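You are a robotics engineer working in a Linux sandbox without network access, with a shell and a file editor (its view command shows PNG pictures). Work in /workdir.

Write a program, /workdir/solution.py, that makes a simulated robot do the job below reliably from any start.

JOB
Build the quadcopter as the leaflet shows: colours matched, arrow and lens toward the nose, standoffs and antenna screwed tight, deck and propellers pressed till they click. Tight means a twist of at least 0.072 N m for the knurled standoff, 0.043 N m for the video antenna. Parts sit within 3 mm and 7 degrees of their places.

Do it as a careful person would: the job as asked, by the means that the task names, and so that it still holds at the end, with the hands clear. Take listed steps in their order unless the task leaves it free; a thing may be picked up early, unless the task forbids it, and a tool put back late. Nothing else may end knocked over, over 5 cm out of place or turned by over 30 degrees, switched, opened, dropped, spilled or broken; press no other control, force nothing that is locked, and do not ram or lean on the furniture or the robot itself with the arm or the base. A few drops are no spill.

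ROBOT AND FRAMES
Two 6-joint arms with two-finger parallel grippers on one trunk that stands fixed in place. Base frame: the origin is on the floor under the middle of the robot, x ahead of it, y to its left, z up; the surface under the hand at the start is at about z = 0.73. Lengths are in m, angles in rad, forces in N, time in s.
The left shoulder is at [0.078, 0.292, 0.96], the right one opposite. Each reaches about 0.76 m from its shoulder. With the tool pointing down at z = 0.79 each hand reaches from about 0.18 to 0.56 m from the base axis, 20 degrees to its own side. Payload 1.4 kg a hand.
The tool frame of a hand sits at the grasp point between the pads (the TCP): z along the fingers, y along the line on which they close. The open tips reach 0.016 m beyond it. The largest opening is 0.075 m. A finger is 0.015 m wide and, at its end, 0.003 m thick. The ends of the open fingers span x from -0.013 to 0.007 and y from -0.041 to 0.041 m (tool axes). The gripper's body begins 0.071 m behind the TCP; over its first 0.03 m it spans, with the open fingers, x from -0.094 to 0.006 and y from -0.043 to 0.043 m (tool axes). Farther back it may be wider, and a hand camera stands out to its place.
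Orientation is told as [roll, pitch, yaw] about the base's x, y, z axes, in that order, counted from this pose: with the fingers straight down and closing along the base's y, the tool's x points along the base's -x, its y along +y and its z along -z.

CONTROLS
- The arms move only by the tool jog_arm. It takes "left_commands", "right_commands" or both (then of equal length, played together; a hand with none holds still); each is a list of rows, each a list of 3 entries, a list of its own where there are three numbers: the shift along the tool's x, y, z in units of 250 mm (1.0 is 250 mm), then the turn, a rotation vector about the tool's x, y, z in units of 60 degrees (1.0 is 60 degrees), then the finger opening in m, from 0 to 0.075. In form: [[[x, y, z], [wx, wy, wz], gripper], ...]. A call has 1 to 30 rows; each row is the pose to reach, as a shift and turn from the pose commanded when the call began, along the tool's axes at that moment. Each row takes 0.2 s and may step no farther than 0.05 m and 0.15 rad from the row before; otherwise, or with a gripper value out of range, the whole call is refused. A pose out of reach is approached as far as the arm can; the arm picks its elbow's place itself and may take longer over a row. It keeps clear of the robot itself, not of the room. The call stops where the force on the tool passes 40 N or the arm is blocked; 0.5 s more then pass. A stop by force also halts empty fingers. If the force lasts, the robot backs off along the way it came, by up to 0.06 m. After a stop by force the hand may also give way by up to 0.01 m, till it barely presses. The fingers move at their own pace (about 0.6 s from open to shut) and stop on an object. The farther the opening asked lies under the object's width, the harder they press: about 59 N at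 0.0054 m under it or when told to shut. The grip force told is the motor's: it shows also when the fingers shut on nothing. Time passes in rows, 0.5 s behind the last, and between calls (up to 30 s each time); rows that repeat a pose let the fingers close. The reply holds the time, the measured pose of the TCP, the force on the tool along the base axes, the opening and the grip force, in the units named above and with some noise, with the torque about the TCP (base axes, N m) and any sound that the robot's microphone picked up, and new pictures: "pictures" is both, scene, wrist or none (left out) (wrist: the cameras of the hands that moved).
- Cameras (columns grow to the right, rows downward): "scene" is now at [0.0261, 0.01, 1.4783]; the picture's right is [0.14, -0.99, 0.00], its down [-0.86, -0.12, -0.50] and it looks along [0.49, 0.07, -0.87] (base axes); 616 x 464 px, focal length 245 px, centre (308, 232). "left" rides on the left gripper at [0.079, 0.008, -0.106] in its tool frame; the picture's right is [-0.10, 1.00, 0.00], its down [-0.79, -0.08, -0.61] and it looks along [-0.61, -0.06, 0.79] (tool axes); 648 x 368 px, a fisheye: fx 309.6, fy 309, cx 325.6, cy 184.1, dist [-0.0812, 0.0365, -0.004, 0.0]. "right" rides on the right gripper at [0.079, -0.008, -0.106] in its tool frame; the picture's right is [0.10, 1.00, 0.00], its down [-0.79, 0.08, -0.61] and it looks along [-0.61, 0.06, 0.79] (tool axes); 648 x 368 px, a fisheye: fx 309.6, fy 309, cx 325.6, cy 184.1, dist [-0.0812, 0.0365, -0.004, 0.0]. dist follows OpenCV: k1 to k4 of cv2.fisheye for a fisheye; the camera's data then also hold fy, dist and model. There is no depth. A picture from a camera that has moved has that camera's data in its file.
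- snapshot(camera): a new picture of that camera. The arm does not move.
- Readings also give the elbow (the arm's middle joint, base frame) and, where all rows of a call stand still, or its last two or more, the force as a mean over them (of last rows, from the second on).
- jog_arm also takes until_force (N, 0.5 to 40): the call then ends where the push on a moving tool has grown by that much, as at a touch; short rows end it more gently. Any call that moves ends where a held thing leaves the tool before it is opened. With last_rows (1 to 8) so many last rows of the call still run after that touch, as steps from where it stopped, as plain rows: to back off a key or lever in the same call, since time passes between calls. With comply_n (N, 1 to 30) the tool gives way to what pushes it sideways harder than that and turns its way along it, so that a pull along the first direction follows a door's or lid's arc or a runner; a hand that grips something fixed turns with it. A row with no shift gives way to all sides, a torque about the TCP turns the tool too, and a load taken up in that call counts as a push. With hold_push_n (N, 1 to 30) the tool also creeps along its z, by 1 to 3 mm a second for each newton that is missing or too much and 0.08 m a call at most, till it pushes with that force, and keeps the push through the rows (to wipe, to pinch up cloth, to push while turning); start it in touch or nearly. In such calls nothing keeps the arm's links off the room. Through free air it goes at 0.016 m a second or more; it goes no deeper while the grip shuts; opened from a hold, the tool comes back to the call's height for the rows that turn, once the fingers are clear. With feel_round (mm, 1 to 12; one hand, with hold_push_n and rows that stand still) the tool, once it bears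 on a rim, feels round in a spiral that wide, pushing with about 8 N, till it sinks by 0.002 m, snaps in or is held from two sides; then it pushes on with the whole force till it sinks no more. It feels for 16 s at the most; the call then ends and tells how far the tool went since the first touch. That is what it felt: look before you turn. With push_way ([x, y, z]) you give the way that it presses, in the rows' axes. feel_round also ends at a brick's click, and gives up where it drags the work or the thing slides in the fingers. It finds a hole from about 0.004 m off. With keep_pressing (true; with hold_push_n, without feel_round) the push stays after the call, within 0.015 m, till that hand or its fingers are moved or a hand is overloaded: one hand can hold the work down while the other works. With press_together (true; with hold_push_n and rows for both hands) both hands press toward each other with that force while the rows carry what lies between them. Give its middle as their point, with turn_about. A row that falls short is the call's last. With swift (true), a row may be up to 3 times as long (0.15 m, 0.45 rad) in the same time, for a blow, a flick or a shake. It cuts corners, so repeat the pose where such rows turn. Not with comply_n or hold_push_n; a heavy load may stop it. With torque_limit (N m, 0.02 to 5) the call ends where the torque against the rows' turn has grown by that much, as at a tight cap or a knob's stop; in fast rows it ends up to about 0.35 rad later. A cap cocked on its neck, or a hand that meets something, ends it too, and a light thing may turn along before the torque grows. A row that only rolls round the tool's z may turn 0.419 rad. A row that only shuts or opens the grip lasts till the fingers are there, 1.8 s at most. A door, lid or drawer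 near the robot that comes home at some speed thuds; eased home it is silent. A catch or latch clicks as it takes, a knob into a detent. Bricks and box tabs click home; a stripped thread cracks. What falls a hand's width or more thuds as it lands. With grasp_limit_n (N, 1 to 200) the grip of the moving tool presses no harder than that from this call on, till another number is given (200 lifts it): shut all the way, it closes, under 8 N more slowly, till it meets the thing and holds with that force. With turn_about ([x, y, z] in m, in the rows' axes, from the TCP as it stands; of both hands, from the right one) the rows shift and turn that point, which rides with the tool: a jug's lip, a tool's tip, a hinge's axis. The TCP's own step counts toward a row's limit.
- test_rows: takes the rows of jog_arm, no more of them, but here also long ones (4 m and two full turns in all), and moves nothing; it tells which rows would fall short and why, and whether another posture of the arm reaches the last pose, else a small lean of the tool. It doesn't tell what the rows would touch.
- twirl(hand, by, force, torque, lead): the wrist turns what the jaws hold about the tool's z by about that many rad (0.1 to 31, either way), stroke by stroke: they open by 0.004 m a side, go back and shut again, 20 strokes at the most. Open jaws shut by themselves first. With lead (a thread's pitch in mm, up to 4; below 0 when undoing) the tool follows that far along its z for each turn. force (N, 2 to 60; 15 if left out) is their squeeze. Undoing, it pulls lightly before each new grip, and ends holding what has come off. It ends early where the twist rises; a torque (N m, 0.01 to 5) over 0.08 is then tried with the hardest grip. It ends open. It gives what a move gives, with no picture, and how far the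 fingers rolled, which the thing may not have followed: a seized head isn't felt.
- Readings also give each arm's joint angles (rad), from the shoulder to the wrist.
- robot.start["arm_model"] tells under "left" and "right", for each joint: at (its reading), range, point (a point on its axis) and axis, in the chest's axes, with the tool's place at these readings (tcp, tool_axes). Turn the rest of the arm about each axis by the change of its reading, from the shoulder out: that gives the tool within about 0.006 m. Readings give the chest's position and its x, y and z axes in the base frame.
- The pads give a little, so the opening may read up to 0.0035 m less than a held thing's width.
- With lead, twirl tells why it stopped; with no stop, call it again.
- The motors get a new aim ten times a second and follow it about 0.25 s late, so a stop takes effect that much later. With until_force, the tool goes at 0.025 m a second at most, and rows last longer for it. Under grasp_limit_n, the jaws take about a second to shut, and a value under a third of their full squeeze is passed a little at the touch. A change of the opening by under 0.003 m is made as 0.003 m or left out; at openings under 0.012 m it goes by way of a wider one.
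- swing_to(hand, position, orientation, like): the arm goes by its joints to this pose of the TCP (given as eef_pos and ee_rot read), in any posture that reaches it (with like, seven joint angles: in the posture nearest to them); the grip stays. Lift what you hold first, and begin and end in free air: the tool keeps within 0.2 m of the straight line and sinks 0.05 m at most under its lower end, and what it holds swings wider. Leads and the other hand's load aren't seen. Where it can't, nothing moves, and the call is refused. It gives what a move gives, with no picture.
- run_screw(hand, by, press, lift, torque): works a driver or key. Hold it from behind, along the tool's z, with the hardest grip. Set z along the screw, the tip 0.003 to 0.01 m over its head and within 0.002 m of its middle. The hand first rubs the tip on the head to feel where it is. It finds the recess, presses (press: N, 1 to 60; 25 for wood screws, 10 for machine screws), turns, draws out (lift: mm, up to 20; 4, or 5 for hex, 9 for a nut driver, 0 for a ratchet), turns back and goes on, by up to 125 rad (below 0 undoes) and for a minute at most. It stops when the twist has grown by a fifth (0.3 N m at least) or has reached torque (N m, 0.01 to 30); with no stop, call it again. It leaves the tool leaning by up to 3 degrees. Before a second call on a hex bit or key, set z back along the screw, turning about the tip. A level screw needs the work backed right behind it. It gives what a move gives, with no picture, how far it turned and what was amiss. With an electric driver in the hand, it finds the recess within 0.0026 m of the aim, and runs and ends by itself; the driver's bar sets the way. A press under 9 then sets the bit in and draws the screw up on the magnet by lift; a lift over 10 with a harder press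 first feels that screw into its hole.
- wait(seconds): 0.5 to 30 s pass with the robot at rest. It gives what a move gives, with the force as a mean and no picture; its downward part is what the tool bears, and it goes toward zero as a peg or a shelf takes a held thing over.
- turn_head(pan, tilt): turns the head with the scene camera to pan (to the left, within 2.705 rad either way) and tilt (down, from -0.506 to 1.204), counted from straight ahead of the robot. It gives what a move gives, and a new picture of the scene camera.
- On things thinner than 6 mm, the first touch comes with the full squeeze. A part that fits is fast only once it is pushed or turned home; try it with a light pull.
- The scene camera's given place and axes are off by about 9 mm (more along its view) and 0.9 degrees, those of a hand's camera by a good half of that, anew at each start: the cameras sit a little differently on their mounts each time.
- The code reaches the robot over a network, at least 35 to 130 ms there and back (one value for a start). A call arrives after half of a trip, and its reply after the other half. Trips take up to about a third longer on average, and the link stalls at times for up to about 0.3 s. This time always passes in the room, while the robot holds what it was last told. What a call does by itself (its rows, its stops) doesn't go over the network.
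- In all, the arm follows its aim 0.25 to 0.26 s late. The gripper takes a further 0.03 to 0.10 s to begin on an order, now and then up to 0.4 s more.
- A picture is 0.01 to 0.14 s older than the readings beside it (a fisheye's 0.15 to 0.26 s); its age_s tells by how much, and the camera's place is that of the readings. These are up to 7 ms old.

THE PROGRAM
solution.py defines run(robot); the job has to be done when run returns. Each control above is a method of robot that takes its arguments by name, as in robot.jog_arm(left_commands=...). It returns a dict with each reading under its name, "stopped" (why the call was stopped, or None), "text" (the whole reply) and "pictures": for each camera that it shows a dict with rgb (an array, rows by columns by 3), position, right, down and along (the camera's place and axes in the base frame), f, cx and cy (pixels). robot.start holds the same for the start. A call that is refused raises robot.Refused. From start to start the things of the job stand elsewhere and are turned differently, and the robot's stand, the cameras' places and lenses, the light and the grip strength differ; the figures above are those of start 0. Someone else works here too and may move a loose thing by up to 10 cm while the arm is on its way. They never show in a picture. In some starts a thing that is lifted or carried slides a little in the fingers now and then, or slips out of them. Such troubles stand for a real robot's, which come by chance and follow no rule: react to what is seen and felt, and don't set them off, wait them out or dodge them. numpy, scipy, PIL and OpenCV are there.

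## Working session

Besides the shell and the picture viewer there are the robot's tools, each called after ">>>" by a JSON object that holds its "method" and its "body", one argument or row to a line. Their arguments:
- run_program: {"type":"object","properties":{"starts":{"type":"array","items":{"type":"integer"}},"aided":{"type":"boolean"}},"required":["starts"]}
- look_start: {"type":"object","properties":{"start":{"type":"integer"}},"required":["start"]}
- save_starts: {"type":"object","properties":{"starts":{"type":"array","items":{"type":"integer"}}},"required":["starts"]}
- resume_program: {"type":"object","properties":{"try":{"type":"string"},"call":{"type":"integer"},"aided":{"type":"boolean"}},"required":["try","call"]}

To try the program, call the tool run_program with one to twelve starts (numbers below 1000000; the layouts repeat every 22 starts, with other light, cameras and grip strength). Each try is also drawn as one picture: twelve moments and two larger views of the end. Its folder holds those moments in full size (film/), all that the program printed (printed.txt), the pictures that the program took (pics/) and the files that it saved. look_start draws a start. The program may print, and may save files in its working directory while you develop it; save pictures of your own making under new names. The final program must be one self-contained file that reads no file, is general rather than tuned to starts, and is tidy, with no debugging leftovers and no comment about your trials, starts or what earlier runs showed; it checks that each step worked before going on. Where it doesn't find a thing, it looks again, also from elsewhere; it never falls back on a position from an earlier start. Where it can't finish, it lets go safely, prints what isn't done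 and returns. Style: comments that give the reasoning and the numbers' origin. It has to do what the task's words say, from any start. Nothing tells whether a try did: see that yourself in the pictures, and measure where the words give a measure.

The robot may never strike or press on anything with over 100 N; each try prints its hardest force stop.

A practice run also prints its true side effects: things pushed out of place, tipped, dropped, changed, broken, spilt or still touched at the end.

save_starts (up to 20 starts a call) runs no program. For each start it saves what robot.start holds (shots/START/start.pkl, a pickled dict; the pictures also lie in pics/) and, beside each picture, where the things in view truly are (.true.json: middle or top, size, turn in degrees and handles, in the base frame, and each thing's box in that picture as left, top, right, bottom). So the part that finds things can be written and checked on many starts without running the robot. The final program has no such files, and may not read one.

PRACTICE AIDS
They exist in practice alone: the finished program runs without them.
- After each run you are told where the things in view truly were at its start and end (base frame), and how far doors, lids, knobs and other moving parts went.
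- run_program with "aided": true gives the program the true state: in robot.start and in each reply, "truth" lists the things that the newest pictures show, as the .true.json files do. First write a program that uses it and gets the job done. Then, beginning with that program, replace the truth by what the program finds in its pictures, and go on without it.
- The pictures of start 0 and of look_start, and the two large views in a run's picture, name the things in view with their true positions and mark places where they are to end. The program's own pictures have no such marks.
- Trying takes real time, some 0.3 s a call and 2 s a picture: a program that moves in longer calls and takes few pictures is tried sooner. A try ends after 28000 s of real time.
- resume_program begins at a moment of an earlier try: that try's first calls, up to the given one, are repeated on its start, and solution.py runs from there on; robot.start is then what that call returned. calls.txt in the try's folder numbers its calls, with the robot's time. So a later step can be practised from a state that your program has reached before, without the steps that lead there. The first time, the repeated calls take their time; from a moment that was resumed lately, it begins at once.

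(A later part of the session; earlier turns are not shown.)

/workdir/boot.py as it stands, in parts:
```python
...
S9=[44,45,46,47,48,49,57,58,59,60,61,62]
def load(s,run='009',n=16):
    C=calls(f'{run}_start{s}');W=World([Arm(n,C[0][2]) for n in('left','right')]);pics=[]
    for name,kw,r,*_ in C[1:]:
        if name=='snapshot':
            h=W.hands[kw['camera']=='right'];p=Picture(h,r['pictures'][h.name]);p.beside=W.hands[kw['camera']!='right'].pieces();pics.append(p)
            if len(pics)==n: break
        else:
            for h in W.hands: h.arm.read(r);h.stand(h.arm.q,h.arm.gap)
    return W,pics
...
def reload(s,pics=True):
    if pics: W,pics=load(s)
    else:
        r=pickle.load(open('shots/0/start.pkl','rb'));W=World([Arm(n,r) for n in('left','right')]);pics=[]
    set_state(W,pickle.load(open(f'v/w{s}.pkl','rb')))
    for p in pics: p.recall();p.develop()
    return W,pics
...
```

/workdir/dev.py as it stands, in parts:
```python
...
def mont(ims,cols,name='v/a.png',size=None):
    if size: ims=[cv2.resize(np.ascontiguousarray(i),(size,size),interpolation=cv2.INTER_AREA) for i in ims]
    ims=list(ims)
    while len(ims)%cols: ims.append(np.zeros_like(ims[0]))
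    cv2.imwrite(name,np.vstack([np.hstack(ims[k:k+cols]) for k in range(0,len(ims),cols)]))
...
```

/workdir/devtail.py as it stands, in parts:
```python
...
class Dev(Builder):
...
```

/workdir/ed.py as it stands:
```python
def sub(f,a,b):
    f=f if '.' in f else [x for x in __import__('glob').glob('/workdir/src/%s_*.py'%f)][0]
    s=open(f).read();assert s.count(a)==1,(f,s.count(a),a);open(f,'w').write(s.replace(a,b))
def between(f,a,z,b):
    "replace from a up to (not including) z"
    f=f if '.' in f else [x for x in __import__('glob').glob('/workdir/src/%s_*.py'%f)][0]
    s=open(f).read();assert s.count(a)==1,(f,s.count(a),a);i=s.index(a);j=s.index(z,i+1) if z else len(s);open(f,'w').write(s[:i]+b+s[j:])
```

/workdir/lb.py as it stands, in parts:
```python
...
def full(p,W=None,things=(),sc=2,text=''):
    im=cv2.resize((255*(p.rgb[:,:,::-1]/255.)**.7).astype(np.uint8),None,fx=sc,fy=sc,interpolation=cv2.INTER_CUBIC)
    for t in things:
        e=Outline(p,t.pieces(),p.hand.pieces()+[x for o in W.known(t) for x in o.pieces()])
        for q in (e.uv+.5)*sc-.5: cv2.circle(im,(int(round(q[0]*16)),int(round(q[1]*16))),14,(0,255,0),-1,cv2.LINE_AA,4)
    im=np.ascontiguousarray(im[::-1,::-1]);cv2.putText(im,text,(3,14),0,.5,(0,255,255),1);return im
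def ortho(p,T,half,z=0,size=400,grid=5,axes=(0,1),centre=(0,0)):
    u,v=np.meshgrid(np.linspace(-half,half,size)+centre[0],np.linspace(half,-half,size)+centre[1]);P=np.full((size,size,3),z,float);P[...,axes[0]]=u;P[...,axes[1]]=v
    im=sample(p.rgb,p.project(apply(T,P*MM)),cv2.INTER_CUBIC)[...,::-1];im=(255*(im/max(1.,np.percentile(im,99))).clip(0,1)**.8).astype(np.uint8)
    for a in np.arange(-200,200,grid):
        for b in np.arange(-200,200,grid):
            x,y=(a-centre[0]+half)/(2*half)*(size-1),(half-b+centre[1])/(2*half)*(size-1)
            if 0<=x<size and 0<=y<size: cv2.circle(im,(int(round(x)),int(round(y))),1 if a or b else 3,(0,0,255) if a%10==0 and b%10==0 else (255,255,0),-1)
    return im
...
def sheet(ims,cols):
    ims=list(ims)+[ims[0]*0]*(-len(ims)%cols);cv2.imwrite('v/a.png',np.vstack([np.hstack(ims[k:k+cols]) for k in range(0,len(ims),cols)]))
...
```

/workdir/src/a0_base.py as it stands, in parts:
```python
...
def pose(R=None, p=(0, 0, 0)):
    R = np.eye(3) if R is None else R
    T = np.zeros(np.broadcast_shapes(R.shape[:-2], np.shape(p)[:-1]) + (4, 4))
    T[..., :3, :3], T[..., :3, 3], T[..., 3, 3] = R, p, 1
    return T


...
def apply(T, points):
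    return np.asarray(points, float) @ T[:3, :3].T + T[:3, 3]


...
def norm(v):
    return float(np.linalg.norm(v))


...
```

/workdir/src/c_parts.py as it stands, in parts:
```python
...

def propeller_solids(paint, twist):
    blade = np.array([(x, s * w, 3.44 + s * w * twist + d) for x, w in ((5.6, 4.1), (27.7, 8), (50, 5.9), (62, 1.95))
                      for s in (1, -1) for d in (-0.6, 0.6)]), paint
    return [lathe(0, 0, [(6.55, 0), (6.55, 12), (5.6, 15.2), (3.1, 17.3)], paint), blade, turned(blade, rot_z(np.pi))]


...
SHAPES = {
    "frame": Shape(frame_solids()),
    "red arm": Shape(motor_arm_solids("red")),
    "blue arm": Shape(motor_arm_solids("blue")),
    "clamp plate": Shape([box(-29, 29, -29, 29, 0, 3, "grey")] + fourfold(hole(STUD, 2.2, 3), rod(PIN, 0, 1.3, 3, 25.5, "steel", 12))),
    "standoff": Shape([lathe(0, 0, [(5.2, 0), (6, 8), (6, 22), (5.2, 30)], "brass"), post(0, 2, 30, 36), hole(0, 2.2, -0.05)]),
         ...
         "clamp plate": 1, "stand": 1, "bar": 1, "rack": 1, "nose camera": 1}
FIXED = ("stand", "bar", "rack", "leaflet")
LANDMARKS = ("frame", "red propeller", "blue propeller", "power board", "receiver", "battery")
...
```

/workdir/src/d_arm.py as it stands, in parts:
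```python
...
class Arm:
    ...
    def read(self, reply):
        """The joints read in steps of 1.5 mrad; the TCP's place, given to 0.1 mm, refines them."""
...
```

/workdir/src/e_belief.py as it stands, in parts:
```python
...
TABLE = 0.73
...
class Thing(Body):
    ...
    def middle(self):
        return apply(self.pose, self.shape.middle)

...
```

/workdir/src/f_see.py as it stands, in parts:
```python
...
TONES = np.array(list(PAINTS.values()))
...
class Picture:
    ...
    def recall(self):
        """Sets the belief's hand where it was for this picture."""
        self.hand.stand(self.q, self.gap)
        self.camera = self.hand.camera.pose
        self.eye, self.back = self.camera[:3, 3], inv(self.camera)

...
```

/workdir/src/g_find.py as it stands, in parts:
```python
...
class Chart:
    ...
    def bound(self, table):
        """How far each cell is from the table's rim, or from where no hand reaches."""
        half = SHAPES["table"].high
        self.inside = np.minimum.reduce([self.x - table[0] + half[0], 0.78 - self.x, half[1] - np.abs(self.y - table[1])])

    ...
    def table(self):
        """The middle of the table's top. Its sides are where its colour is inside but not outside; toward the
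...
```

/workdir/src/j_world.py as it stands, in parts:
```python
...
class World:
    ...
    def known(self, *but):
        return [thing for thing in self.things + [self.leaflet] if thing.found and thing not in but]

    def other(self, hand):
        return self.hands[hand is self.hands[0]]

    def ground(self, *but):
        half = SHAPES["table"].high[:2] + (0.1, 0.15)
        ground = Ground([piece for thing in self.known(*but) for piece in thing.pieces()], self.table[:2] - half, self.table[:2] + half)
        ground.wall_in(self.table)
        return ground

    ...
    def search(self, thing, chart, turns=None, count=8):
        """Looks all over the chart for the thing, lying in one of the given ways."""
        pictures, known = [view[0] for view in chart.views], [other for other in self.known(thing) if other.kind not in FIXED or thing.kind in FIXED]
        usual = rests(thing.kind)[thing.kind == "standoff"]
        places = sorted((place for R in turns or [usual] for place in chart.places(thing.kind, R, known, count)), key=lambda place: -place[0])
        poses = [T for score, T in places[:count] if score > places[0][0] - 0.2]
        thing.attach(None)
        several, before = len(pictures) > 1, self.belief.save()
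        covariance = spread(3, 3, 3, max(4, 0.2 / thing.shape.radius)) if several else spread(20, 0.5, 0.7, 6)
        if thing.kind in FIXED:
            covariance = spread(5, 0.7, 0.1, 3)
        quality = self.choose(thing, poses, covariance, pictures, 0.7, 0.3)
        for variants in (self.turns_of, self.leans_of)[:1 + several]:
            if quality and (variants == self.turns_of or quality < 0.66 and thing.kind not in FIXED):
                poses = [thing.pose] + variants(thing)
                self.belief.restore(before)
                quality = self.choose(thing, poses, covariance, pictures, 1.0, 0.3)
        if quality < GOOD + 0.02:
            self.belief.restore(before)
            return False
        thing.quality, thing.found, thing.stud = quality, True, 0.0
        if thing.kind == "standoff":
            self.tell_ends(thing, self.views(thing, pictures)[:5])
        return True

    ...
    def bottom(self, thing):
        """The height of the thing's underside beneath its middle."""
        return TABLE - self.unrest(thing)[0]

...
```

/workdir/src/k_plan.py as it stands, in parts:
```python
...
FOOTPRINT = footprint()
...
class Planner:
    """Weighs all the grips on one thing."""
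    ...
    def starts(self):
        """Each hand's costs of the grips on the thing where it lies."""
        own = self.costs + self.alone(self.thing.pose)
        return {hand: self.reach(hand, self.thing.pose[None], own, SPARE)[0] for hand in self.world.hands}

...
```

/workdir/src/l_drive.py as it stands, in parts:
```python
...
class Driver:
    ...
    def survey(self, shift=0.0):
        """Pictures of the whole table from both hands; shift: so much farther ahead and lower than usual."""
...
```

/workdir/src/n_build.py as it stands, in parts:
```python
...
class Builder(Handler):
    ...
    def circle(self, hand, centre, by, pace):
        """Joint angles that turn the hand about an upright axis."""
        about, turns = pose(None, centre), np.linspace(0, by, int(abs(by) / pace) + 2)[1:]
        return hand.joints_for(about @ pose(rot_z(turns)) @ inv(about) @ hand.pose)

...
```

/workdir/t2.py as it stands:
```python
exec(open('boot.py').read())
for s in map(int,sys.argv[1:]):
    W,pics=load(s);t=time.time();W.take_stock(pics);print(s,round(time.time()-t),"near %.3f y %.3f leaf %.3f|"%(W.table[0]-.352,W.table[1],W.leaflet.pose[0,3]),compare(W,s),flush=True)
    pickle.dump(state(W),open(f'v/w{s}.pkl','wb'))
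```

```bash
cd /workdir; cat >> boot.py <<'E'
def topview(W,text='',sc=.62):
    im=np.full((720,1240,3),200,np.uint8);P=lambda p:np.rint(np.stack([(.62-p[...,1])*1000,(.82-p[...,0])*1000],-1)).astype(np.int32)
    h=SHAPES['table'].high;cv2.rectangle(im,tuple(P(W.table+h)),tuple(P(W.table-h)),(255,255,255),-1)
    for a in W.hands: cv2.circle(im,tuple(P(a.arm.base)),470,(170,170,170),1);cv2.circle(im,tuple(P(a.arm.base)),600,(170,170,170),1)
    if W.site is not None:
        for q in P(apply(W.site,FOOTPRINT)): cv2.circle(im,tuple(q),2,(255,0,255),-1)
    for t in sorted(W.known(),key=lambda t:t.middle[2]-(t.kind in FIXED)):
        for hull,pa in zip(t.shape.hulls,t.shape.paint):
            top,_,_,a,b=TONES[pa][:5];l=np.exp(top)*150;c=np.clip([l-l*(a+2*b)/3,l+l*(b-a)/3,l+l*(2*a+b)/3],0,255)
            cv2.fillConvexPoly(im,cv2.convexHull(P(apply(t.pose,hull))),c.tolist())
        if not t.built and t.kind.split()[-1] not in('arm','propeller')+FIXED: cv2.putText(im,t.kind.split()[-1][:4]+' %.0f'%(W.bottom(t)*1000-730),tuple(P(t.middle)+(12,-12)),0,.6,(0,0,255),1,cv2.LINE_AA)
    cv2.putText(im,text,(10,30),0,1,(0,0,0),2);return cv2.resize(im,None,fx=sc,fy=sc,interpolation=cv2.INTER_AREA)
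E
cat > t5.py <<'E'
exec(open('boot.py').read())
mont([topview(reload(s,False)[0],str(s)) for s in (45,47,48,60,61,62)],2)
E
./py t5.py
```

```text
(no output)
```

View /workdir/v/a.png

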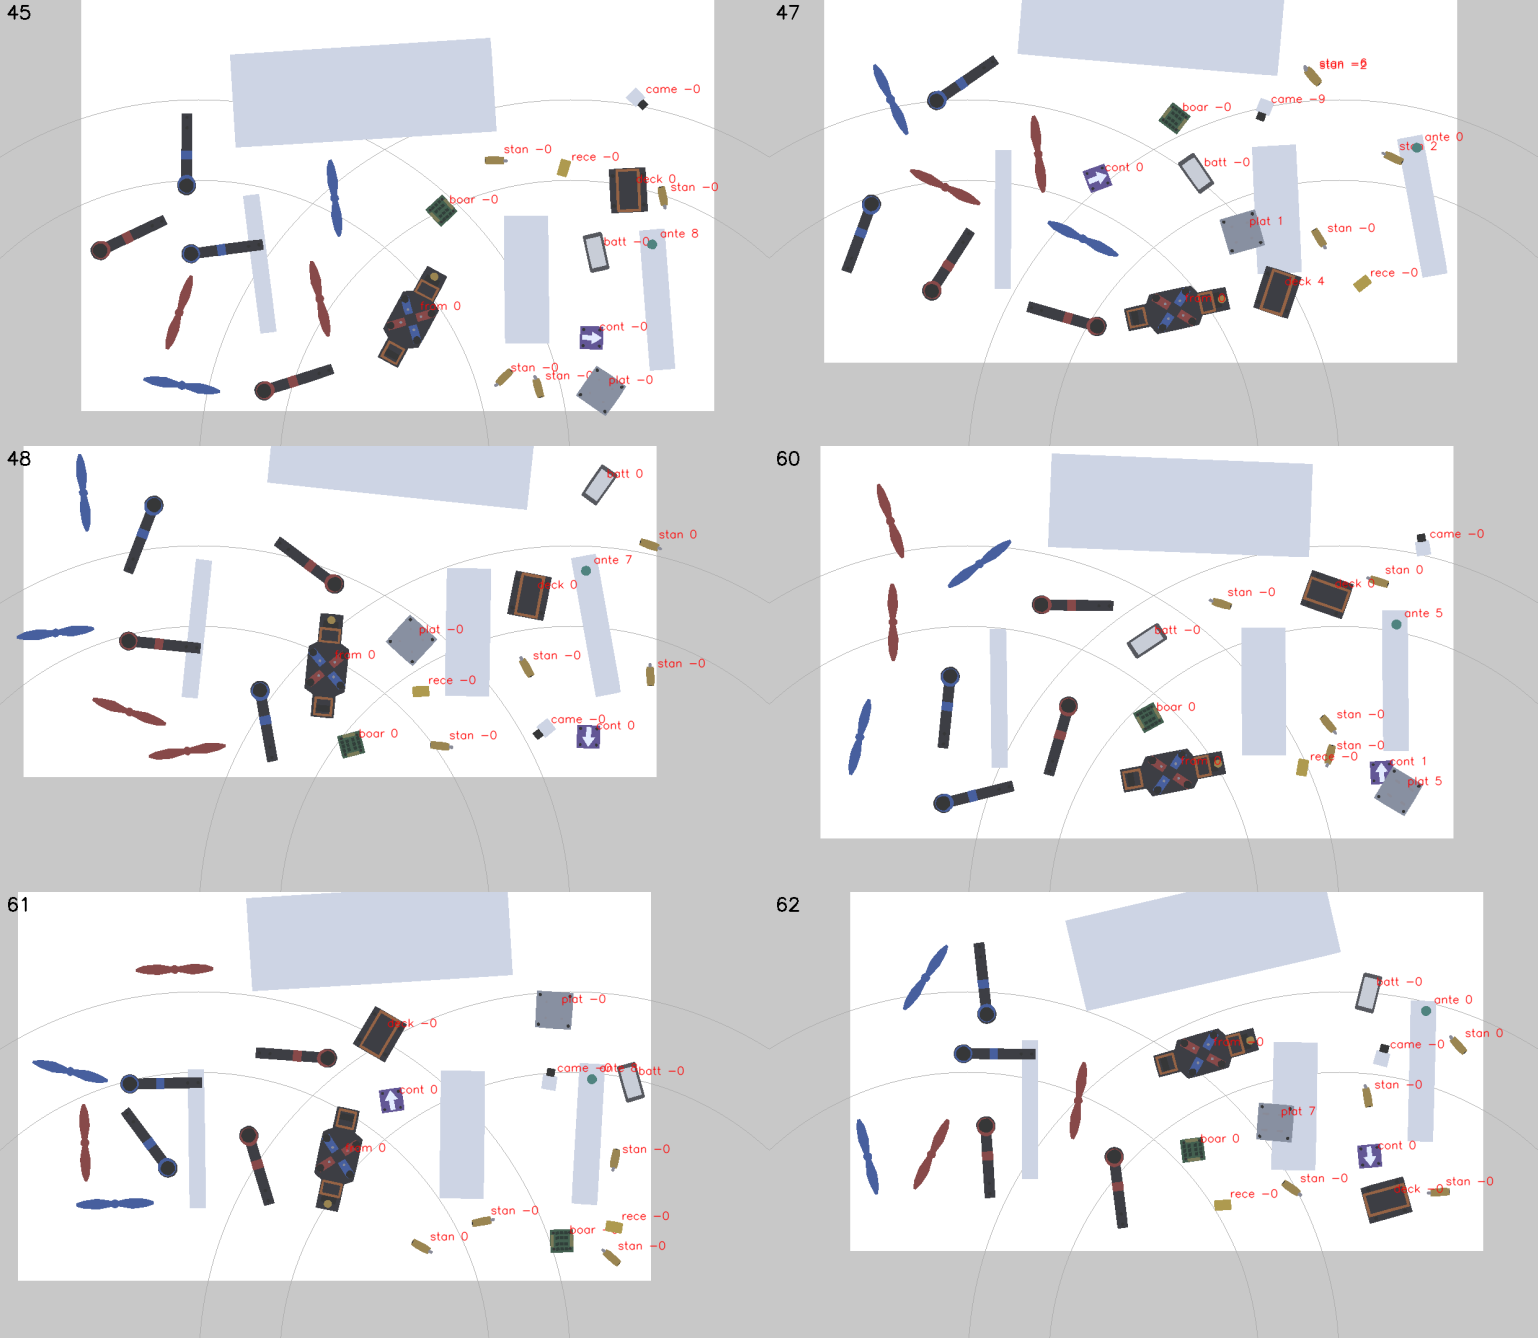

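```bash
cd /workdir; cp ex.py ex_screw.py; cat > ex.py <<'E'
def run(robot):
    D=Dev(robot);D.survey()
E
./mk
```

```text
(no output)
```

>>> {"method": "run_program", "body": {
  "starts": [50,51,52,53,54,55,78,63]
}}

```text
start 50: the program ran to its end; ended at 26 s after 32 calls; force stops 0; side effects: none; picture: runs/015_start50/film.png
truly, at the start (base frame, m): quadcopter frame middle [0.37, -0.061, 0.745], turned 2.0 degrees; red motor arm middle [0.353, 0.2, 0.754], turned 93.0 degrees; blue motor arm middle [0.561, 0.237, 0.748], turned -179.0 degrees; red motor arm middle [0.639, 0.346, 0.748], turned -117.0 degrees; blue motor arm middle [0.363, 0.083, 0.748], turned -16.0 degrees; arm clamp plate middle [0.587, -0.203, 0.743], turned 47.0 degrees; green power board middle [0.323, -0.247, 0.734], turned -126.0 degrees; flight controller middle [0.77, -0.407, 0.736], turned -60.0 degrees; nose camera middle [0.386, -0.397, 0.741], turned -87.0 degrees; radio receiver middle [0.542, -0.366, 0.739], turned 107.0 degrees; small flight battery middle [0.689, -0.301, 0.743], turned 137.0 degrees; red propeller middle [0.477, 0.303, 0.739], turned 20.0 degrees; blue propeller middle [0.428, 0.394, 0.739], turned -178.0 degrees; red propeller middle [0.619, -0.053, 0.739], turned -113.0 degrees; blue propeller middle [0.283, 0.21, 0.739], turned 106.0 degrees; knurled standoff middle [0.479, -0.119, 0.736], turned 65.0 degrees
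truly, at the end (base frame, m): quadcopter frame middle [0.37, -0.061, 0.745], turned 2.0 degrees; red motor arm middle [0.353, 0.2, 0.754], turned 93.0 degrees; blue motor arm middle [0.561, 0.237, 0.748], turned -179.0 degrees; red motor arm middle [0.639, 0.346, 0.748], turned -117.0 degrees; blue motor arm middle [0.363, 0.083, 0.748], turned -16.0 degrees; arm clamp plate middle [0.587, -0.203, 0.743], turned 47.0 degrees; green power board middle [0.323, -0.247, 0.734], turned -126.0 degrees; flight controller middle [0.77, -0.407, 0.736], turned -60.0 degrees; nose camera middle [0.386, -0.397, 0.741], turned -87.0 degrees; small flight battery middle [0.689, -0.301, 0.743], turned 137.0 degrees; red propeller middle [0.477, 0.303, 0.739], turned 20.0 degrees; blue propeller middle [0.428, 0.394, 0.739], turned -178.0 degrees; red propeller middle [0.619, -0.053, 0.739], turned -113.0 degrees; blue propeller middle [0.283, 0.21, 0.739], turned 106.0 degrees; knurled standoff middle [0.479, -0.119, 0.736], turned 65.0 degrees; knurled standoff middle [0.375, -0.56, 0.736], turned -80.0 degrees

start 51: the program ran to its end; ended at 28 s after 32 calls; force stops 0; side effects: none; picture: runs/015_start51/film.png
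truly, at the start (base frame, m): quadcopter frame middle [0.296, 0.143, 0.745], turned 25.0 degrees; red motor arm middle [0.476, 0.164, 0.748], turned -179.0 degrees; blue motor arm middle [0.562, 0.06, 0.748], turned 49.0 degrees; red motor arm middle [0.396, 0.393, 0.748], turned 44.0 degrees; blue motor arm middle [0.413, 0.518, 0.748], turned -9.0 degrees; arm clamp plate middle [0.536, -0.174, 0.751], turned -30.0 degrees; green power board middle [0.635, -0.07, 0.734], turned -172.0 degrees; flight controller middle [0.357, -0.233, 0.736], turned -114.0 degrees; nose camera middle [0.411, 0.065, 0.741], turned -104.0 degrees; radio receiver middle [0.637, -0.31, 0.739], turned 3.0 degrees; small flight battery middle [0.576, -0.281, 0.743], turned -24.0 degrees; red propeller middle [0.292, 0.382, 0.739], turned 101.0 degrees; blue propeller middle [0.512, 0.388, 0.739], turned -92.0 degrees; red propeller middle [0.63, 0.547, 0.739], turned -7.0 degrees; blue propeller middle [0.559, 0.233, 0.739], turned -157.0 degrees; knurled standoff middle [0.454, 0.004, 0.736], turned -103.0 degrees
truly, at the end (base frame, m): quadcopter frame middle [0.296, 0.143, 0.745], turned 25.0 degrees; red motor arm middle [0.476, 0.164, 0.748], turned -179.0 degrees; blue motor arm middle [0.562, 0.06, 0.748], turned 49.0 degrees; red motor arm middle [0.396, 0.393, 0.748], turned 44.0 degrees; blue motor arm middle [0.413, 0.518, 0.748], turned -9.0 degrees; arm clamp plate middle [0.536, -0.174, 0.751], turned -30.0 degrees; green power board middle [0.635, -0.07, 0.734], turned -172.0 degrees; flight controller middle [0.357, -0.233, 0.736], turned -114.0 degrees; nose camera middle [0.411, 0.065, 0.741], turned -104.0 degrees; radio receiver middle [0.637, -0.31, 0.739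], turned 3.0 degrees; small flight battery middle [0.576, -0.281, 0.743], turned -24.0 degrees; red propeller middle [0.292, 0.382, 0.739], turned 101.0 degrees; blue propeller middle [0.512, 0.388, 0.739], turned -92.0 degrees; blue propeller middle [0.559, 0.233, 0.739], turned -157.0 degrees; knurled standoff middle [0.454, 0.004, 0.736], turned -103.0 degrees; knurled standoff middle [0.634, -0.355, 0.736], turned 66.0 degrees

start 52: the program ran to its end; ended at 30 s after 33 calls; force stops 0; side effects: none; picture: runs/015_start52/film.png
truly, at the start (base frame, m): quadcopter frame middle [0.357, -0.031, 0.745], turned -10.0 degrees; red motor arm middle [0.529, 0.0, 0.748], turned -148.0 degrees; blue motor arm middle [0.502, 0.251, 0.748], turned 4.0 degrees; red motor arm middle [0.384, 0.153, 0.748], turned 0.0 degrees; blue motor arm middle [0.546, 0.146, 0.748], turned -175.0 degrees; arm clamp plate middle [0.286, -0.223, 0.746], turned 70.0 degrees; green power board middle [0.75, -0.465, 0.734], turned 113.0 degrees; flight controller middle [0.466, -0.09, 0.736], turned -159.0 degrees; nose camera middle [0.586, -0.349, 0.741], turned 110.0 degrees; radio receiver middle [0.659, -0.363, 0.739], turned 127.0 degrees; small flight battery middle [0.559, -0.133, 0.743], turned 118.0 degrees; red propeller middle [0.396, 0.434, 0.739], turned 167.0 degrees; blue propeller middle [0.413, 0.33, 0.739], turned -91.0 degrees; red propeller middle [0.591, 0.346, 0.739], turned -32.0 degrees; blue propeller middle [0.653, 0.219, 0.739], turned -88.0 degrees; knurled standoff middle [0.626, -0.43, 0.736], turned 168.0 degrees
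truly, at the end (base frame, m): quadcopter frame middle [0.357, -0.031, 0.745], turned -10.0 degrees; red motor arm middle [0.529, 0.0, 0.748], turned -148.0 degrees; blue motor arm middle [0.502, 0.251, 0.748], turned 4.0 degrees; red motor arm middle [0.384, 0.153, 0.748], turned 0.0 degrees; blue motor arm middle [0.546, 0.146, 0.748], turned -175.0 degrees; arm clamp plate middle [0.286, -0.223, 0.746], turned 70.0 degrees; green power board middle [0.75, -0.465, 0.734], turned 113.0 degrees; flight controller middle [0.466, -0.09, 0.736], turned -159.0 degrees; nose camera middle [0.586, -0.349, 0.741], turned 110.0 degrees; radio receiver middle [0.659, -0.363, 0.739], turned 127.0 degrees; small flight battery middle [0.559, -0.133, 0.743], turned 118.0 degrees; red propeller middle [0.396, 0.434, 0.739], turned 167.0 degrees; blue propeller middle [0.413, 0.33, 0.739], turned -91.0 degrees; red propeller middle [0.591, 0.346, 0.739], turned -32.0 degrees; blue propeller middle [0.653, 0.219, 0.739], turned -88.0 degrees; knurled standoff middle [0.323, -0.349, 0.736], turned 99.0 degrees

start 53: the program ran to its end; ended at 26 s after 32 calls; force stops 0; side effects: none; picture: runs/015_start53/film.png
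truly, at the start (base frame, m): quadcopter frame middle [0.413, 0.09, 0.745], turned -114.0 degrees; red motor arm middle [0.389, 0.345, 0.754], turned 90.0 degrees; blue motor arm middle [0.522, 0.437, 0.748], turned 19.0 degrees; red motor arm middle [0.305, 0.272, 0.748], turned 99.0 degrees; blue motor arm middle [0.706, 0.353, 0.748], turned -5.0 degrees; arm clamp plate middle [0.612, -0.04, 0.743], turned 12.0 degrees; green power board middle [0.314, -0.201, 0.734], turned -92.0 degrees; flight controller middle [0.559, -0.007, 0.736], turned 176.0 degrees; nose camera middle [0.445, -0.013, 0.741], turned 89.0 degrees; radio receiver middle [0.657, -0.393, 0.739], turned -119.0 degrees; small flight battery middle [0.28, -0.272, 0.743], turned -88.0 degrees; red propeller middle [0.412, 0.237, 0.739], turned 13.0 degrees; blue propeller middle [0.345, 0.456, 0.739], turned -7.0 degrees; red propeller middle [0.699, 0.529, 0.739], turned -23.0 degrees; blue propeller middle [0.576, 0.217, 0.739], turned 13.0 degrees; knurled standoff middle [0.347, -0.385, 0.736], turned -145.0 degrees
truly, at the end (base frame, m): quadcopter frame middle [0.413, 0.09, 0.745], turned -114.0 degrees; red motor arm middle [0.389, 0.345, 0.754], turned 90.0 degrees; blue motor arm middle [0.522, 0.437, 0.748], turned 19.0 degrees; red motor arm middle [0.305, 0.272, 0.748], turned 99.0 degrees; blue motor arm middle [0.706, 0.353, 0.748], turned -5.0 degrees; arm clamp plate middle [0.612, -0.04, 0.743], turned 12.0 degrees; green power board middle [0.314, -0.201, 0.734], turned -92.0 degrees; flight controller middle [0.559, -0.007, 0.736], turned 176.0 degrees; nose camera middle [0.445, -0.013, 0.741], turned 89.0 degrees; radio receiver middle [0.657, -0.393, 0.739],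 turned -119.0 degrees; small flight battery middle [0.28, -0.272, 0.743], turned -88.0 degrees; red propeller middle [0.412, 0.237, 0.739], turned 13.0 degrees; blue propeller middle [0.345, 0.456, 0.739], turned -7.0 degrees; red propeller middle [0.699, 0.529, 0.739], turned -23.0 degrees; blue propeller middle [0.576, 0.217, 0.739], turned 13.0 degrees; knurled standoff middle [0.347, -0.385, 0.736], turned -145.0 degrees

start 54: the program ran to its end; ended at 27 s after 32 calls; force stops 0; side effects: none; picture: runs/015_start54/film.png
truly, at the start (base frame, m): quadcopter frame middle [0.426, 0.083, 0.745], turned -115.0 degrees; red motor arm middle [0.336, 0.406, 0.748], turned 7.0 degrees; blue motor arm middle [0.618, 0.306, 0.748], turned 80.0 degrees; red motor arm middle [0.59, 0.111, 0.748], turned -68.0 degrees; blue motor arm middle [0.53, 0.424, 0.748], turned 1.0 degrees; arm clamp plate middle [0.566, -0.139, 0.743], turned -175.0 degrees; green power board middle [0.32, -0.21, 0.734], turned 4.0 degrees; flight controller middle [0.55, -0.408, 0.736], turned -156.0 degrees; nose camera middle [0.274, -0.005, 0.741], turned -158.0 degrees; radio receiver middle [0.308, -0.273, 0.739], turned 25.0 degrees; small flight battery middle [0.593, -0.24, 0.743], turned -128.0 degrees; red propeller middle [0.487, 0.225, 0.739], turned -162.0 degrees; blue propeller middle [0.334, 0.481, 0.739], turned -11.0 degrees; red propeller middle [0.472, 0.496, 0.739], turned 148.0 degrees; blue propeller middle [0.578, 0.532, 0.739], turned -73.0 degrees; knurled standoff middle [0.463, -0.23, 0.736], turned 88.0 degrees
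truly, at the end (base frame, m): quadcopter frame middle [0.426, 0.083, 0.745], turned -115.0 degrees; red motor arm middle [0.336, 0.406, 0.748], turned 7.0 degrees; blue motor arm middle [0.618, 0.306, 0.748], turned 80.0 degrees; red motor arm middle [0.59, 0.111, 0.748], turned -68.0 degrees; blue motor arm middle [0.53, 0.424, 0.748], turned 1.0 degrees; arm clamp plate middle [0.566, -0.139, 0.743], turned -175.0 degrees; green power board middle [0.32, -0.21, 0.734], turned 4.0 degrees; flight controller middle [0.55, -0.408, 0.736], turned -156.0 degrees; nose camera middle [0.274, -0.005, 0.741], turned -158.0 degrees; radio receiver middle [0.308, -0.273, 0.739], turned 25.0 degrees; small flight battery middle [0.593, -0.24, 0.743], turned -128.0 degrees; red propeller middle [0.487, 0.225, 0.739], turned -162.0 degrees; blue propeller middle [0.334, 0.481, 0.739], turned -11.0 degrees; red propeller middle [0.472, 0.496, 0.739], turned 148.0 degrees; blue propeller middle [0.578, 0.532, 0.739], turned -73.0 degrees; knurled standoff middle [0.463, -0.23, 0.736], turned 88.0 degrees

start 55: the program ran to its end; ended at 29 s after 33 calls; force stops 0; side effects: none; picture: runs/015_start55/film.png
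truly, at the start (base frame, m): quadcopter frame middle [0.411, 0.151, 0.745], turned 172.0 degrees; red motor arm middle [0.568, 0.132, 0.748], turned 44.0 degrees; blue motor arm middle [0.279, 0.223, 0.748], turned -22.0 degrees; red motor arm middle [0.283, 0.102, 0.748], turned -53.0 degrees; blue motor arm middle [0.431, 0.447, 0.748], turned -115.0 degrees; arm clamp plate middle [0.288, -0.115, 0.743], turned 164.0 degrees; green power board middle [0.372, -0.403, 0.734], turned 53.0 degrees; flight controller middle [0.295, -0.227, 0.736], turned 95.0 degrees; nose camera middle [0.405, -0.034, 0.741], turned 180.0 degrees; radio receiver middle [0.321, -0.039, 0.739], turned -65.0 degrees; small flight battery middle [0.404, 0.017, 0.743], turned -90.0 degrees; red propeller middle [0.282, 0.402, 0.739], turned -42.0 degrees; blue propeller middle [0.264, 0.502, 0.739], turned -174.0 degrees; red propeller middle [0.43, 0.541, 0.739], turned 7.0 degrees; blue propeller middle [0.62, 0.479, 0.739], turned -25.0 degrees; knurled standoff middle [0.29, -0.353, 0.736], turned -37.0 degrees
truly, at the end (base frame, m): quadcopter frame middle [0.411, 0.151, 0.745], turned 172.0 degrees; red motor arm middle [0.568, 0.132, 0.748], turned 44.0 degrees; blue motor arm middle [0.279, 0.223, 0.748], turned -22.0 degrees; red motor arm middle [0.283, 0.102, 0.748], turned -53.0 degrees; blue motor arm middle [0.431, 0.447, 0.748], turned -115.0 degrees; arm clamp plate middle [0.288, -0.115, 0.743], turned 164.0 degrees; green power board middle [0.372, -0.403, 0.734], turned 53.0 degrees; flight controller middle [0.295, -0.227, 0.736], turned 95.0 degrees; nose camera middle [0.405, -0.034, 0.741], turned 180.0 degrees; radio receiver middle [0.321, -0.039, 0.739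], turned -65.0 degrees; small flight battery middle [0.404, 0.017, 0.743], turned -90.0 degrees; red propeller middle [0.282, 0.402, 0.739], turned -42.0 degrees; blue propeller middle [0.264, 0.502, 0.739], turned -174.0 degrees; red propeller middle [0.43, 0.541, 0.739], turned 7.0 degrees; blue propeller middle [0.62, 0.479, 0.739], turned -25.0 degrees; knurled standoff middle [0.29, -0.353, 0.736], turned -37.0 degrees

start 78: the program ran to its end; ended at 28 s after 32 calls; force stops 0; side effects: none; picture: runs/015_start78/film.png
truly, at the start (base frame, m): quadcopter frame middle [0.542, -0.075, 0.745], turned -180.0 degrees; red motor arm middle [0.425, 0.204, 0.754], turned 90.0 degrees; blue motor arm middle [0.556, 0.066, 0.748], turned 7.0 degrees; red motor arm middle [0.367, 0.095, 0.748], turned -85.0 degrees; blue motor arm middle [0.361, 0.252, 0.748], turned 94.0 degrees; arm clamp plate middle [0.407, -0.357, 0.743], turned -86.0 degrees; green power board middle [0.351, -0.451, 0.734], turned -78.0 degrees; flight controller middle [0.759, -0.369, 0.736], turned -141.0 degrees; nose camera middle [0.378, -0.248, 0.741], turned 81.0 degrees; radio receiver middle [0.537, -0.551, 0.739], turned -92.0 degrees; small flight battery middle [0.356, -0.188, 0.743], turned 132.0 degrees; red propeller middle [0.44, 0.056, 0.739], turned 114.0 degrees; blue propeller middle [0.512, 0.256, 0.739], turned 124.0 degrees; red propeller middle [0.661, 0.248, 0.739], turned -29.0 degrees; blue propeller middle [0.708, 0.358, 0.739], turned 159.0 degrees; knurled standoff middle [0.362, -0.481, 0.74], turned -83.0 degrees
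truly, at the end (base frame, m): quadcopter frame middle [0.542, -0.075, 0.745], turned -180.0 degrees; red motor arm middle [0.425, 0.204, 0.754], turned 90.0 degrees; blue motor arm middle [0.556, 0.066, 0.748], turned 7.0 degrees; red motor arm middle [0.367, 0.095, 0.748], turned -85.0 degrees; blue motor arm middle [0.361, 0.252, 0.748], turned 94.0 degrees; arm clamp plate middle [0.407, -0.357, 0.743], turned -86.0 degrees; green power board middle [0.351, -0.451, 0.734], turned -78.0 degrees; flight controller middle [0.759, -0.369, 0.736], turned -141.0 degrees; nose camera middle [0.378, -0.248, 0.741], turned 81.0 degrees; radio receiver middle [0.537, -0.551, 0.739], turned -92.0 degrees; small flight battery middle [0.356, -0.188, 0.743], turned 132.0 degrees; red propeller middle [0.44, 0.056, 0.739], turned 114.0 degrees; blue propeller middle [0.512, 0.256, 0.739], turned 124.0 degrees; red propeller middle [0.661, 0.248, 0.739], turned -29.0 degrees; blue propeller middle [0.708, 0.358, 0.739], turned 159.0 degrees; knurled standoff middle [0.362, -0.481, 0.74], turned -83.0 degrees

start 63: the program ran to its end; ended at 27 s after 33 calls; force stops 0; side effects: none; picture: runs/015_start63/film.png
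truly, at the start (base frame, m): quadcopter frame middle [0.53, 0.104, 0.745], turned 44.0 degrees; red motor arm middle [0.345, 0.121, 0.748], turned -90.0 degrees; blue motor arm middle [0.65, 0.265, 0.748], turned 167.0 degrees; red motor arm middle [0.278, 0.34, 0.748], turned 15.0 degrees; blue motor arm middle [0.511, 0.311, 0.754], turned 87.0 degrees; arm clamp plate middle [0.402, -0.186, 0.753], turned 49.0 degrees; green power board middle [0.24, 0.095, 0.734], turned 15.0 degrees; flight controller middle [0.266, -0.097, 0.736], turned 162.0 degrees; nose camera middle [0.409, 0.038, 0.741], turned 126.0 degrees; radio receiver middle [0.252, -0.291, 0.739], turned -102.0 degrees; small flight battery middle [0.455, -0.065, 0.743], turned 34.0 degrees; red propeller middle [0.282, 0.41, 0.739], turned 10.0 degrees; blue propeller middle [0.311, 0.455, 0.739], turned 179.0 degrees; red propeller middle [0.605, 0.353, 0.739], turned -26.0 degrees; blue propeller middle [0.465, 0.478, 0.739], turned -8.0 degrees; knurled standoff middle [0.301, -0.314, 0.736], turned 130.0 degrees
truly, at the end (base frame, m): quadcopter frame middle [0.53, 0.104, 0.745], turned 44.0 degrees; red motor arm middle [0.345, 0.121, 0.748], turned -90.0 degrees; blue motor arm middle [0.65, 0.265, 0.748], turned 167.0 degrees; red motor arm middle [0.278, 0.34, 0.748], turned 15.0 degrees; blue motor arm middle [0.511, 0.311, 0.754], turned 87.0 degrees; arm clamp plate middle [0.402, -0.186, 0.753], turned 49.0 degrees; green power board middle [0.24, 0.095, 0.734], turned 15.0 degrees; flight controller middle [0.266, -0.097, 0.736], turned 162.0 degrees; nose camera middle [0.409, 0.038, 0.741], turned 126.0 degrees; radio receiver middle [0.252, -0.291, 0.739], turned -102.0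 degrees; small flight battery middle [0.455, -0.065, 0.743], turned 34.0 degrees; red propeller middle [0.282, 0.41, 0.739], turned 10.0 degrees; blue propeller middle [0.311, 0.455, 0.739], turned 179.0 degrees; red propeller middle [0.605, 0.353, 0.739], turned -26.0 degrees; blue propeller middle [0.465, 0.478, 0.739], turned -8.0 degrees; knurled standoff middle [0.301, -0.314, 0.736], turned 130.0 degrees
```

```bash
cd /workdir; sed -i "s/^def load(s,run='009',n=16):/SA=S9+[50,51,52,53,54,55,78,63]\ndef load(s,run=None,n=16):\n    run=run or ('009' if s in S9 else '015')/" boot.py
(./py t2.py 50 51 52 53 > v/o1 & ./py t2.py 54 55 78 63 > v/o2; wait); cat v/o1 v/o2; cat > t5.py <<'E'
exec(open('boot.py').read())
mont([topview(reload(s,False)[0],str(s),.55) for s in SA[12:]],2)
E
./py t5.py; grep -o '"name": "radio receiver", "centre": [^]]*]' shots/3/pics/000_scene.true.json
```

```text
50 24 near 0.230 y -0.072 leaf 0.686| 
51 21 near 0.233 y 0.081 leaf 0.686| stas 0.64
52 21 near 0.236 y -0.030 leaf 0.716| powb 0.59
53 24 near 0.230 y 0.072 leaf 0.684| blua 0.81 OFF 197/-24, decd 0.66, stas 0.59
54 25 near 0.239 y 0.075 leaf 0.680| 
55 20 near 0.176 y 0.069 leaf 0.664| 
78 22 near 0.290 y -0.072 leaf 0.710| 
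63 23 near 0.179 y 0.027 leaf 0.666| clap 0.72 OFF 465/41
"name": "radio receiver", "centre": [0.771, -0.391, 0.739]
```

View /workdir/v/a.png

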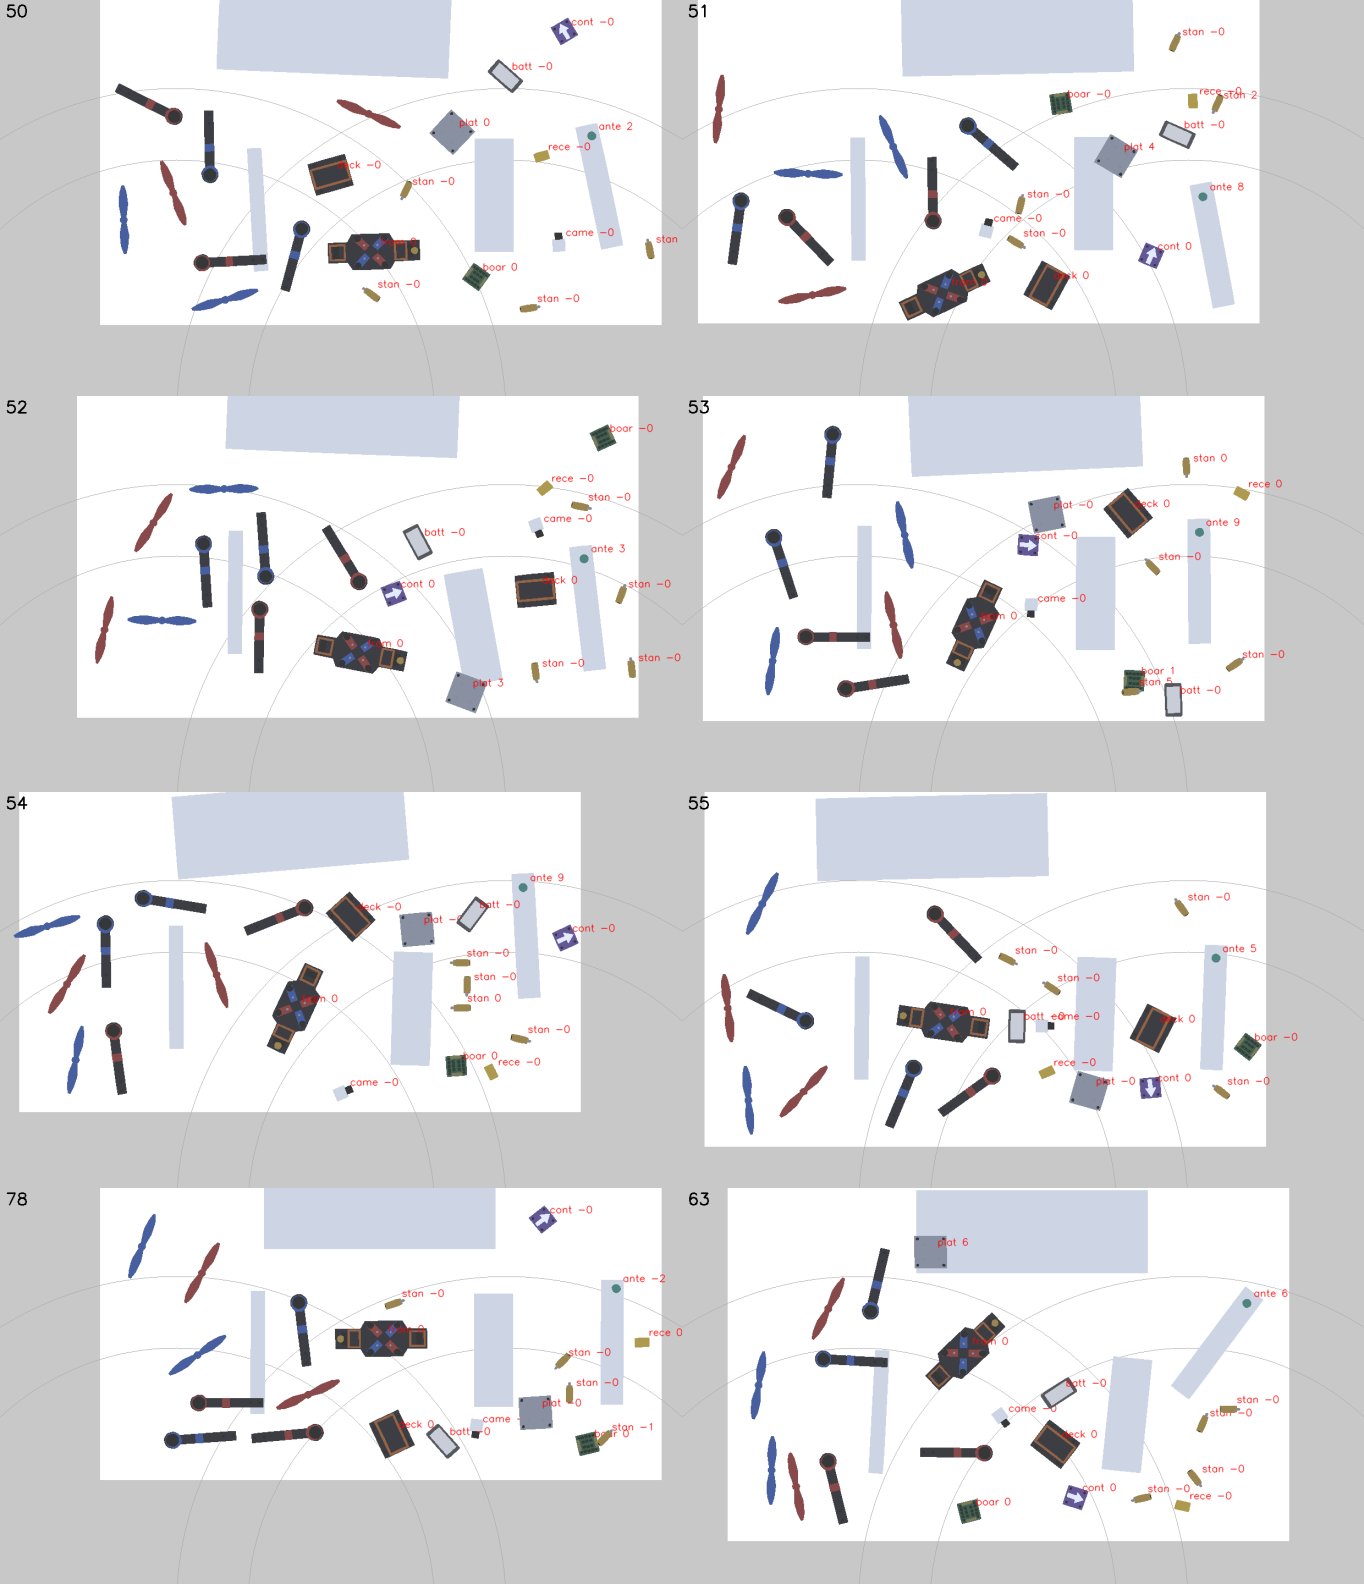

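```bash
cd /workdir; cat > e1.py <<'E'
from ed import *
sub('g',"0.78 - self.x","0.83 - self.x")
sub('j',"""if other.kind not in FIXED or thing.kind in FIXED]
        usual""","""if other.kind not in FLAT or thing.kind in FLAT]
        usual""")
sub('c','FIXED = ("stand", "bar", "rack", "leaflet")','FLAT = ("stand", "bar", "rack")  # things may lie on these\nFIXED = FLAT + ("leaflet",)')
E
./py e1.py; (./py t2.py 47 > v/o1 & ./py t2.py 63 > v/o2; wait); cat v/o1 v/o2
cat > t6.py <<'E'
exec(open('boot.py').read())
for s in map(int,sys.argv[1:]):
    W,_=reload(s,False);out=[]
    for t in W.known():
        if t.kind in FIXED: continue
        P=Planner(W,t);c=min(v.min() for v in P.starts.values())
        if c>11:
            P=Planner(W,t);P.ground=W.ground(*[o for o in W.known() if o.kind not in FIXED]);c2=min(v.min() for v in P.starts.values())
            r=min(norm(t.middle[:2]-h.arm.base[:2]) for h in W.hands)
            out.append('%s (%.2f %.2f r%.3f wall %.0f) %.0f/%.0f'%(t.kind.split()[-1],*t.middle[:2],r,(t.middle[1]-W.table[1]+.51)*1000,c,c2))
    print(s,' | '.join(out),flush=True)
E
(./py t6.py 44 45 46 47 48 49 57 58 59 60 > v/o1 & ./py t6.py 61 62 50 51 52 53 54 55 78 63 > v/o2; wait); cat v/o1 v/o2
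```

```text
47 43 near 0.236 y 0.021 leaf 0.716| recr 0.60 OFF 411/-24
63 45 near 0.179 y 0.027 leaf 0.666| clap 0.53 OFF 69/35
44 
45 plate (0.19 -0.35 r0.139 wall 182) inf/inf | camera (0.66 -0.41 r0.609 wall 122) inf/inf
46 board (0.18 -0.12 r0.215 wall 418) inf/inf
47 standoff (0.70 -0.26 r0.643 wall 234) inf/inf | standoff (0.70 -0.25 r0.639 wall 234) inf/inf
48 propeller (0.75 0.49 r0.710 wall 924) inf/inf | battery (0.76 -0.35 r0.699 wall 92) inf/6 | standoff (0.66 -0.43 r0.614 wall 8) inf/inf | standoff (0.45 -0.43 r0.413 wall 10) inf/inf
49 
57 
58 
59 
60 camera (0.66 -0.43 r0.616 wall 50) inf/inf
61 battery (0.51 -0.40 r0.464 wall 32) inf/3 | plate (0.63 -0.27 r0.570 wall 156) inf/inf
62 standoff (0.57 -0.49 r0.549 wall 41) inf/inf
50 controller (0.76 -0.41 r0.711 wall 176) inf/inf | standoff (0.37 -0.56 r0.403 wall 22) inf/inf
51 standoff (0.75 -0.28 r0.685 wall 152) inf/inf
52 board (0.74 -0.48 r0.706 wall 64) inf/inf | standoff (0.46 -0.51 r0.453 wall 30) inf/inf | standoff (0.33 -0.53 r0.351 wall 12) inf/inf
53 receiver (0.64 -0.40 r0.591 wall 41) inf/inf | standoff (0.69 -0.30 r0.630 wall 141) inf/4 | plate (0.60 -0.04 r0.603 wall 395) inf/inf
54 
55 
78 controller (0.76 -0.37 r0.706 wall 215) inf/inf
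63 
```

```bash
cd /workdir; cat > t5.py <<'E'
exec(open('lb.py').read())
ims=[]
for s,at in ((48,(.45,-.43)),(48,(.66,-.43)),(52,(.33,-.53)),(50,(.37,-.56)),(62,(.57,-.49)),(53,(.64,-.40))):
    W,pics=reload(s);T=pose(None,(at[0],W.table[1]-.51,TABLE));print(s,W.table)
    pics.sort(key=lambda p:(p.recall(),norm(p.eye[:2]-at+(.05,0)))[1])
    for p in pics[:2]:
        p.recall();ims.append(ortho(p,T,60,size=400,grid=10))
sheet(ims,4)
E
./py t5.py
```

```text
48 [0.64 0.07 0.73]
48 [0.64 0.07 0.73]
52 [ 0.59 -0.03  0.73]
50 [ 0.58 -0.07  0.73]
62 [ 0.59 -0.02  0.73]
53 [0.58 0.07 0.73]
```

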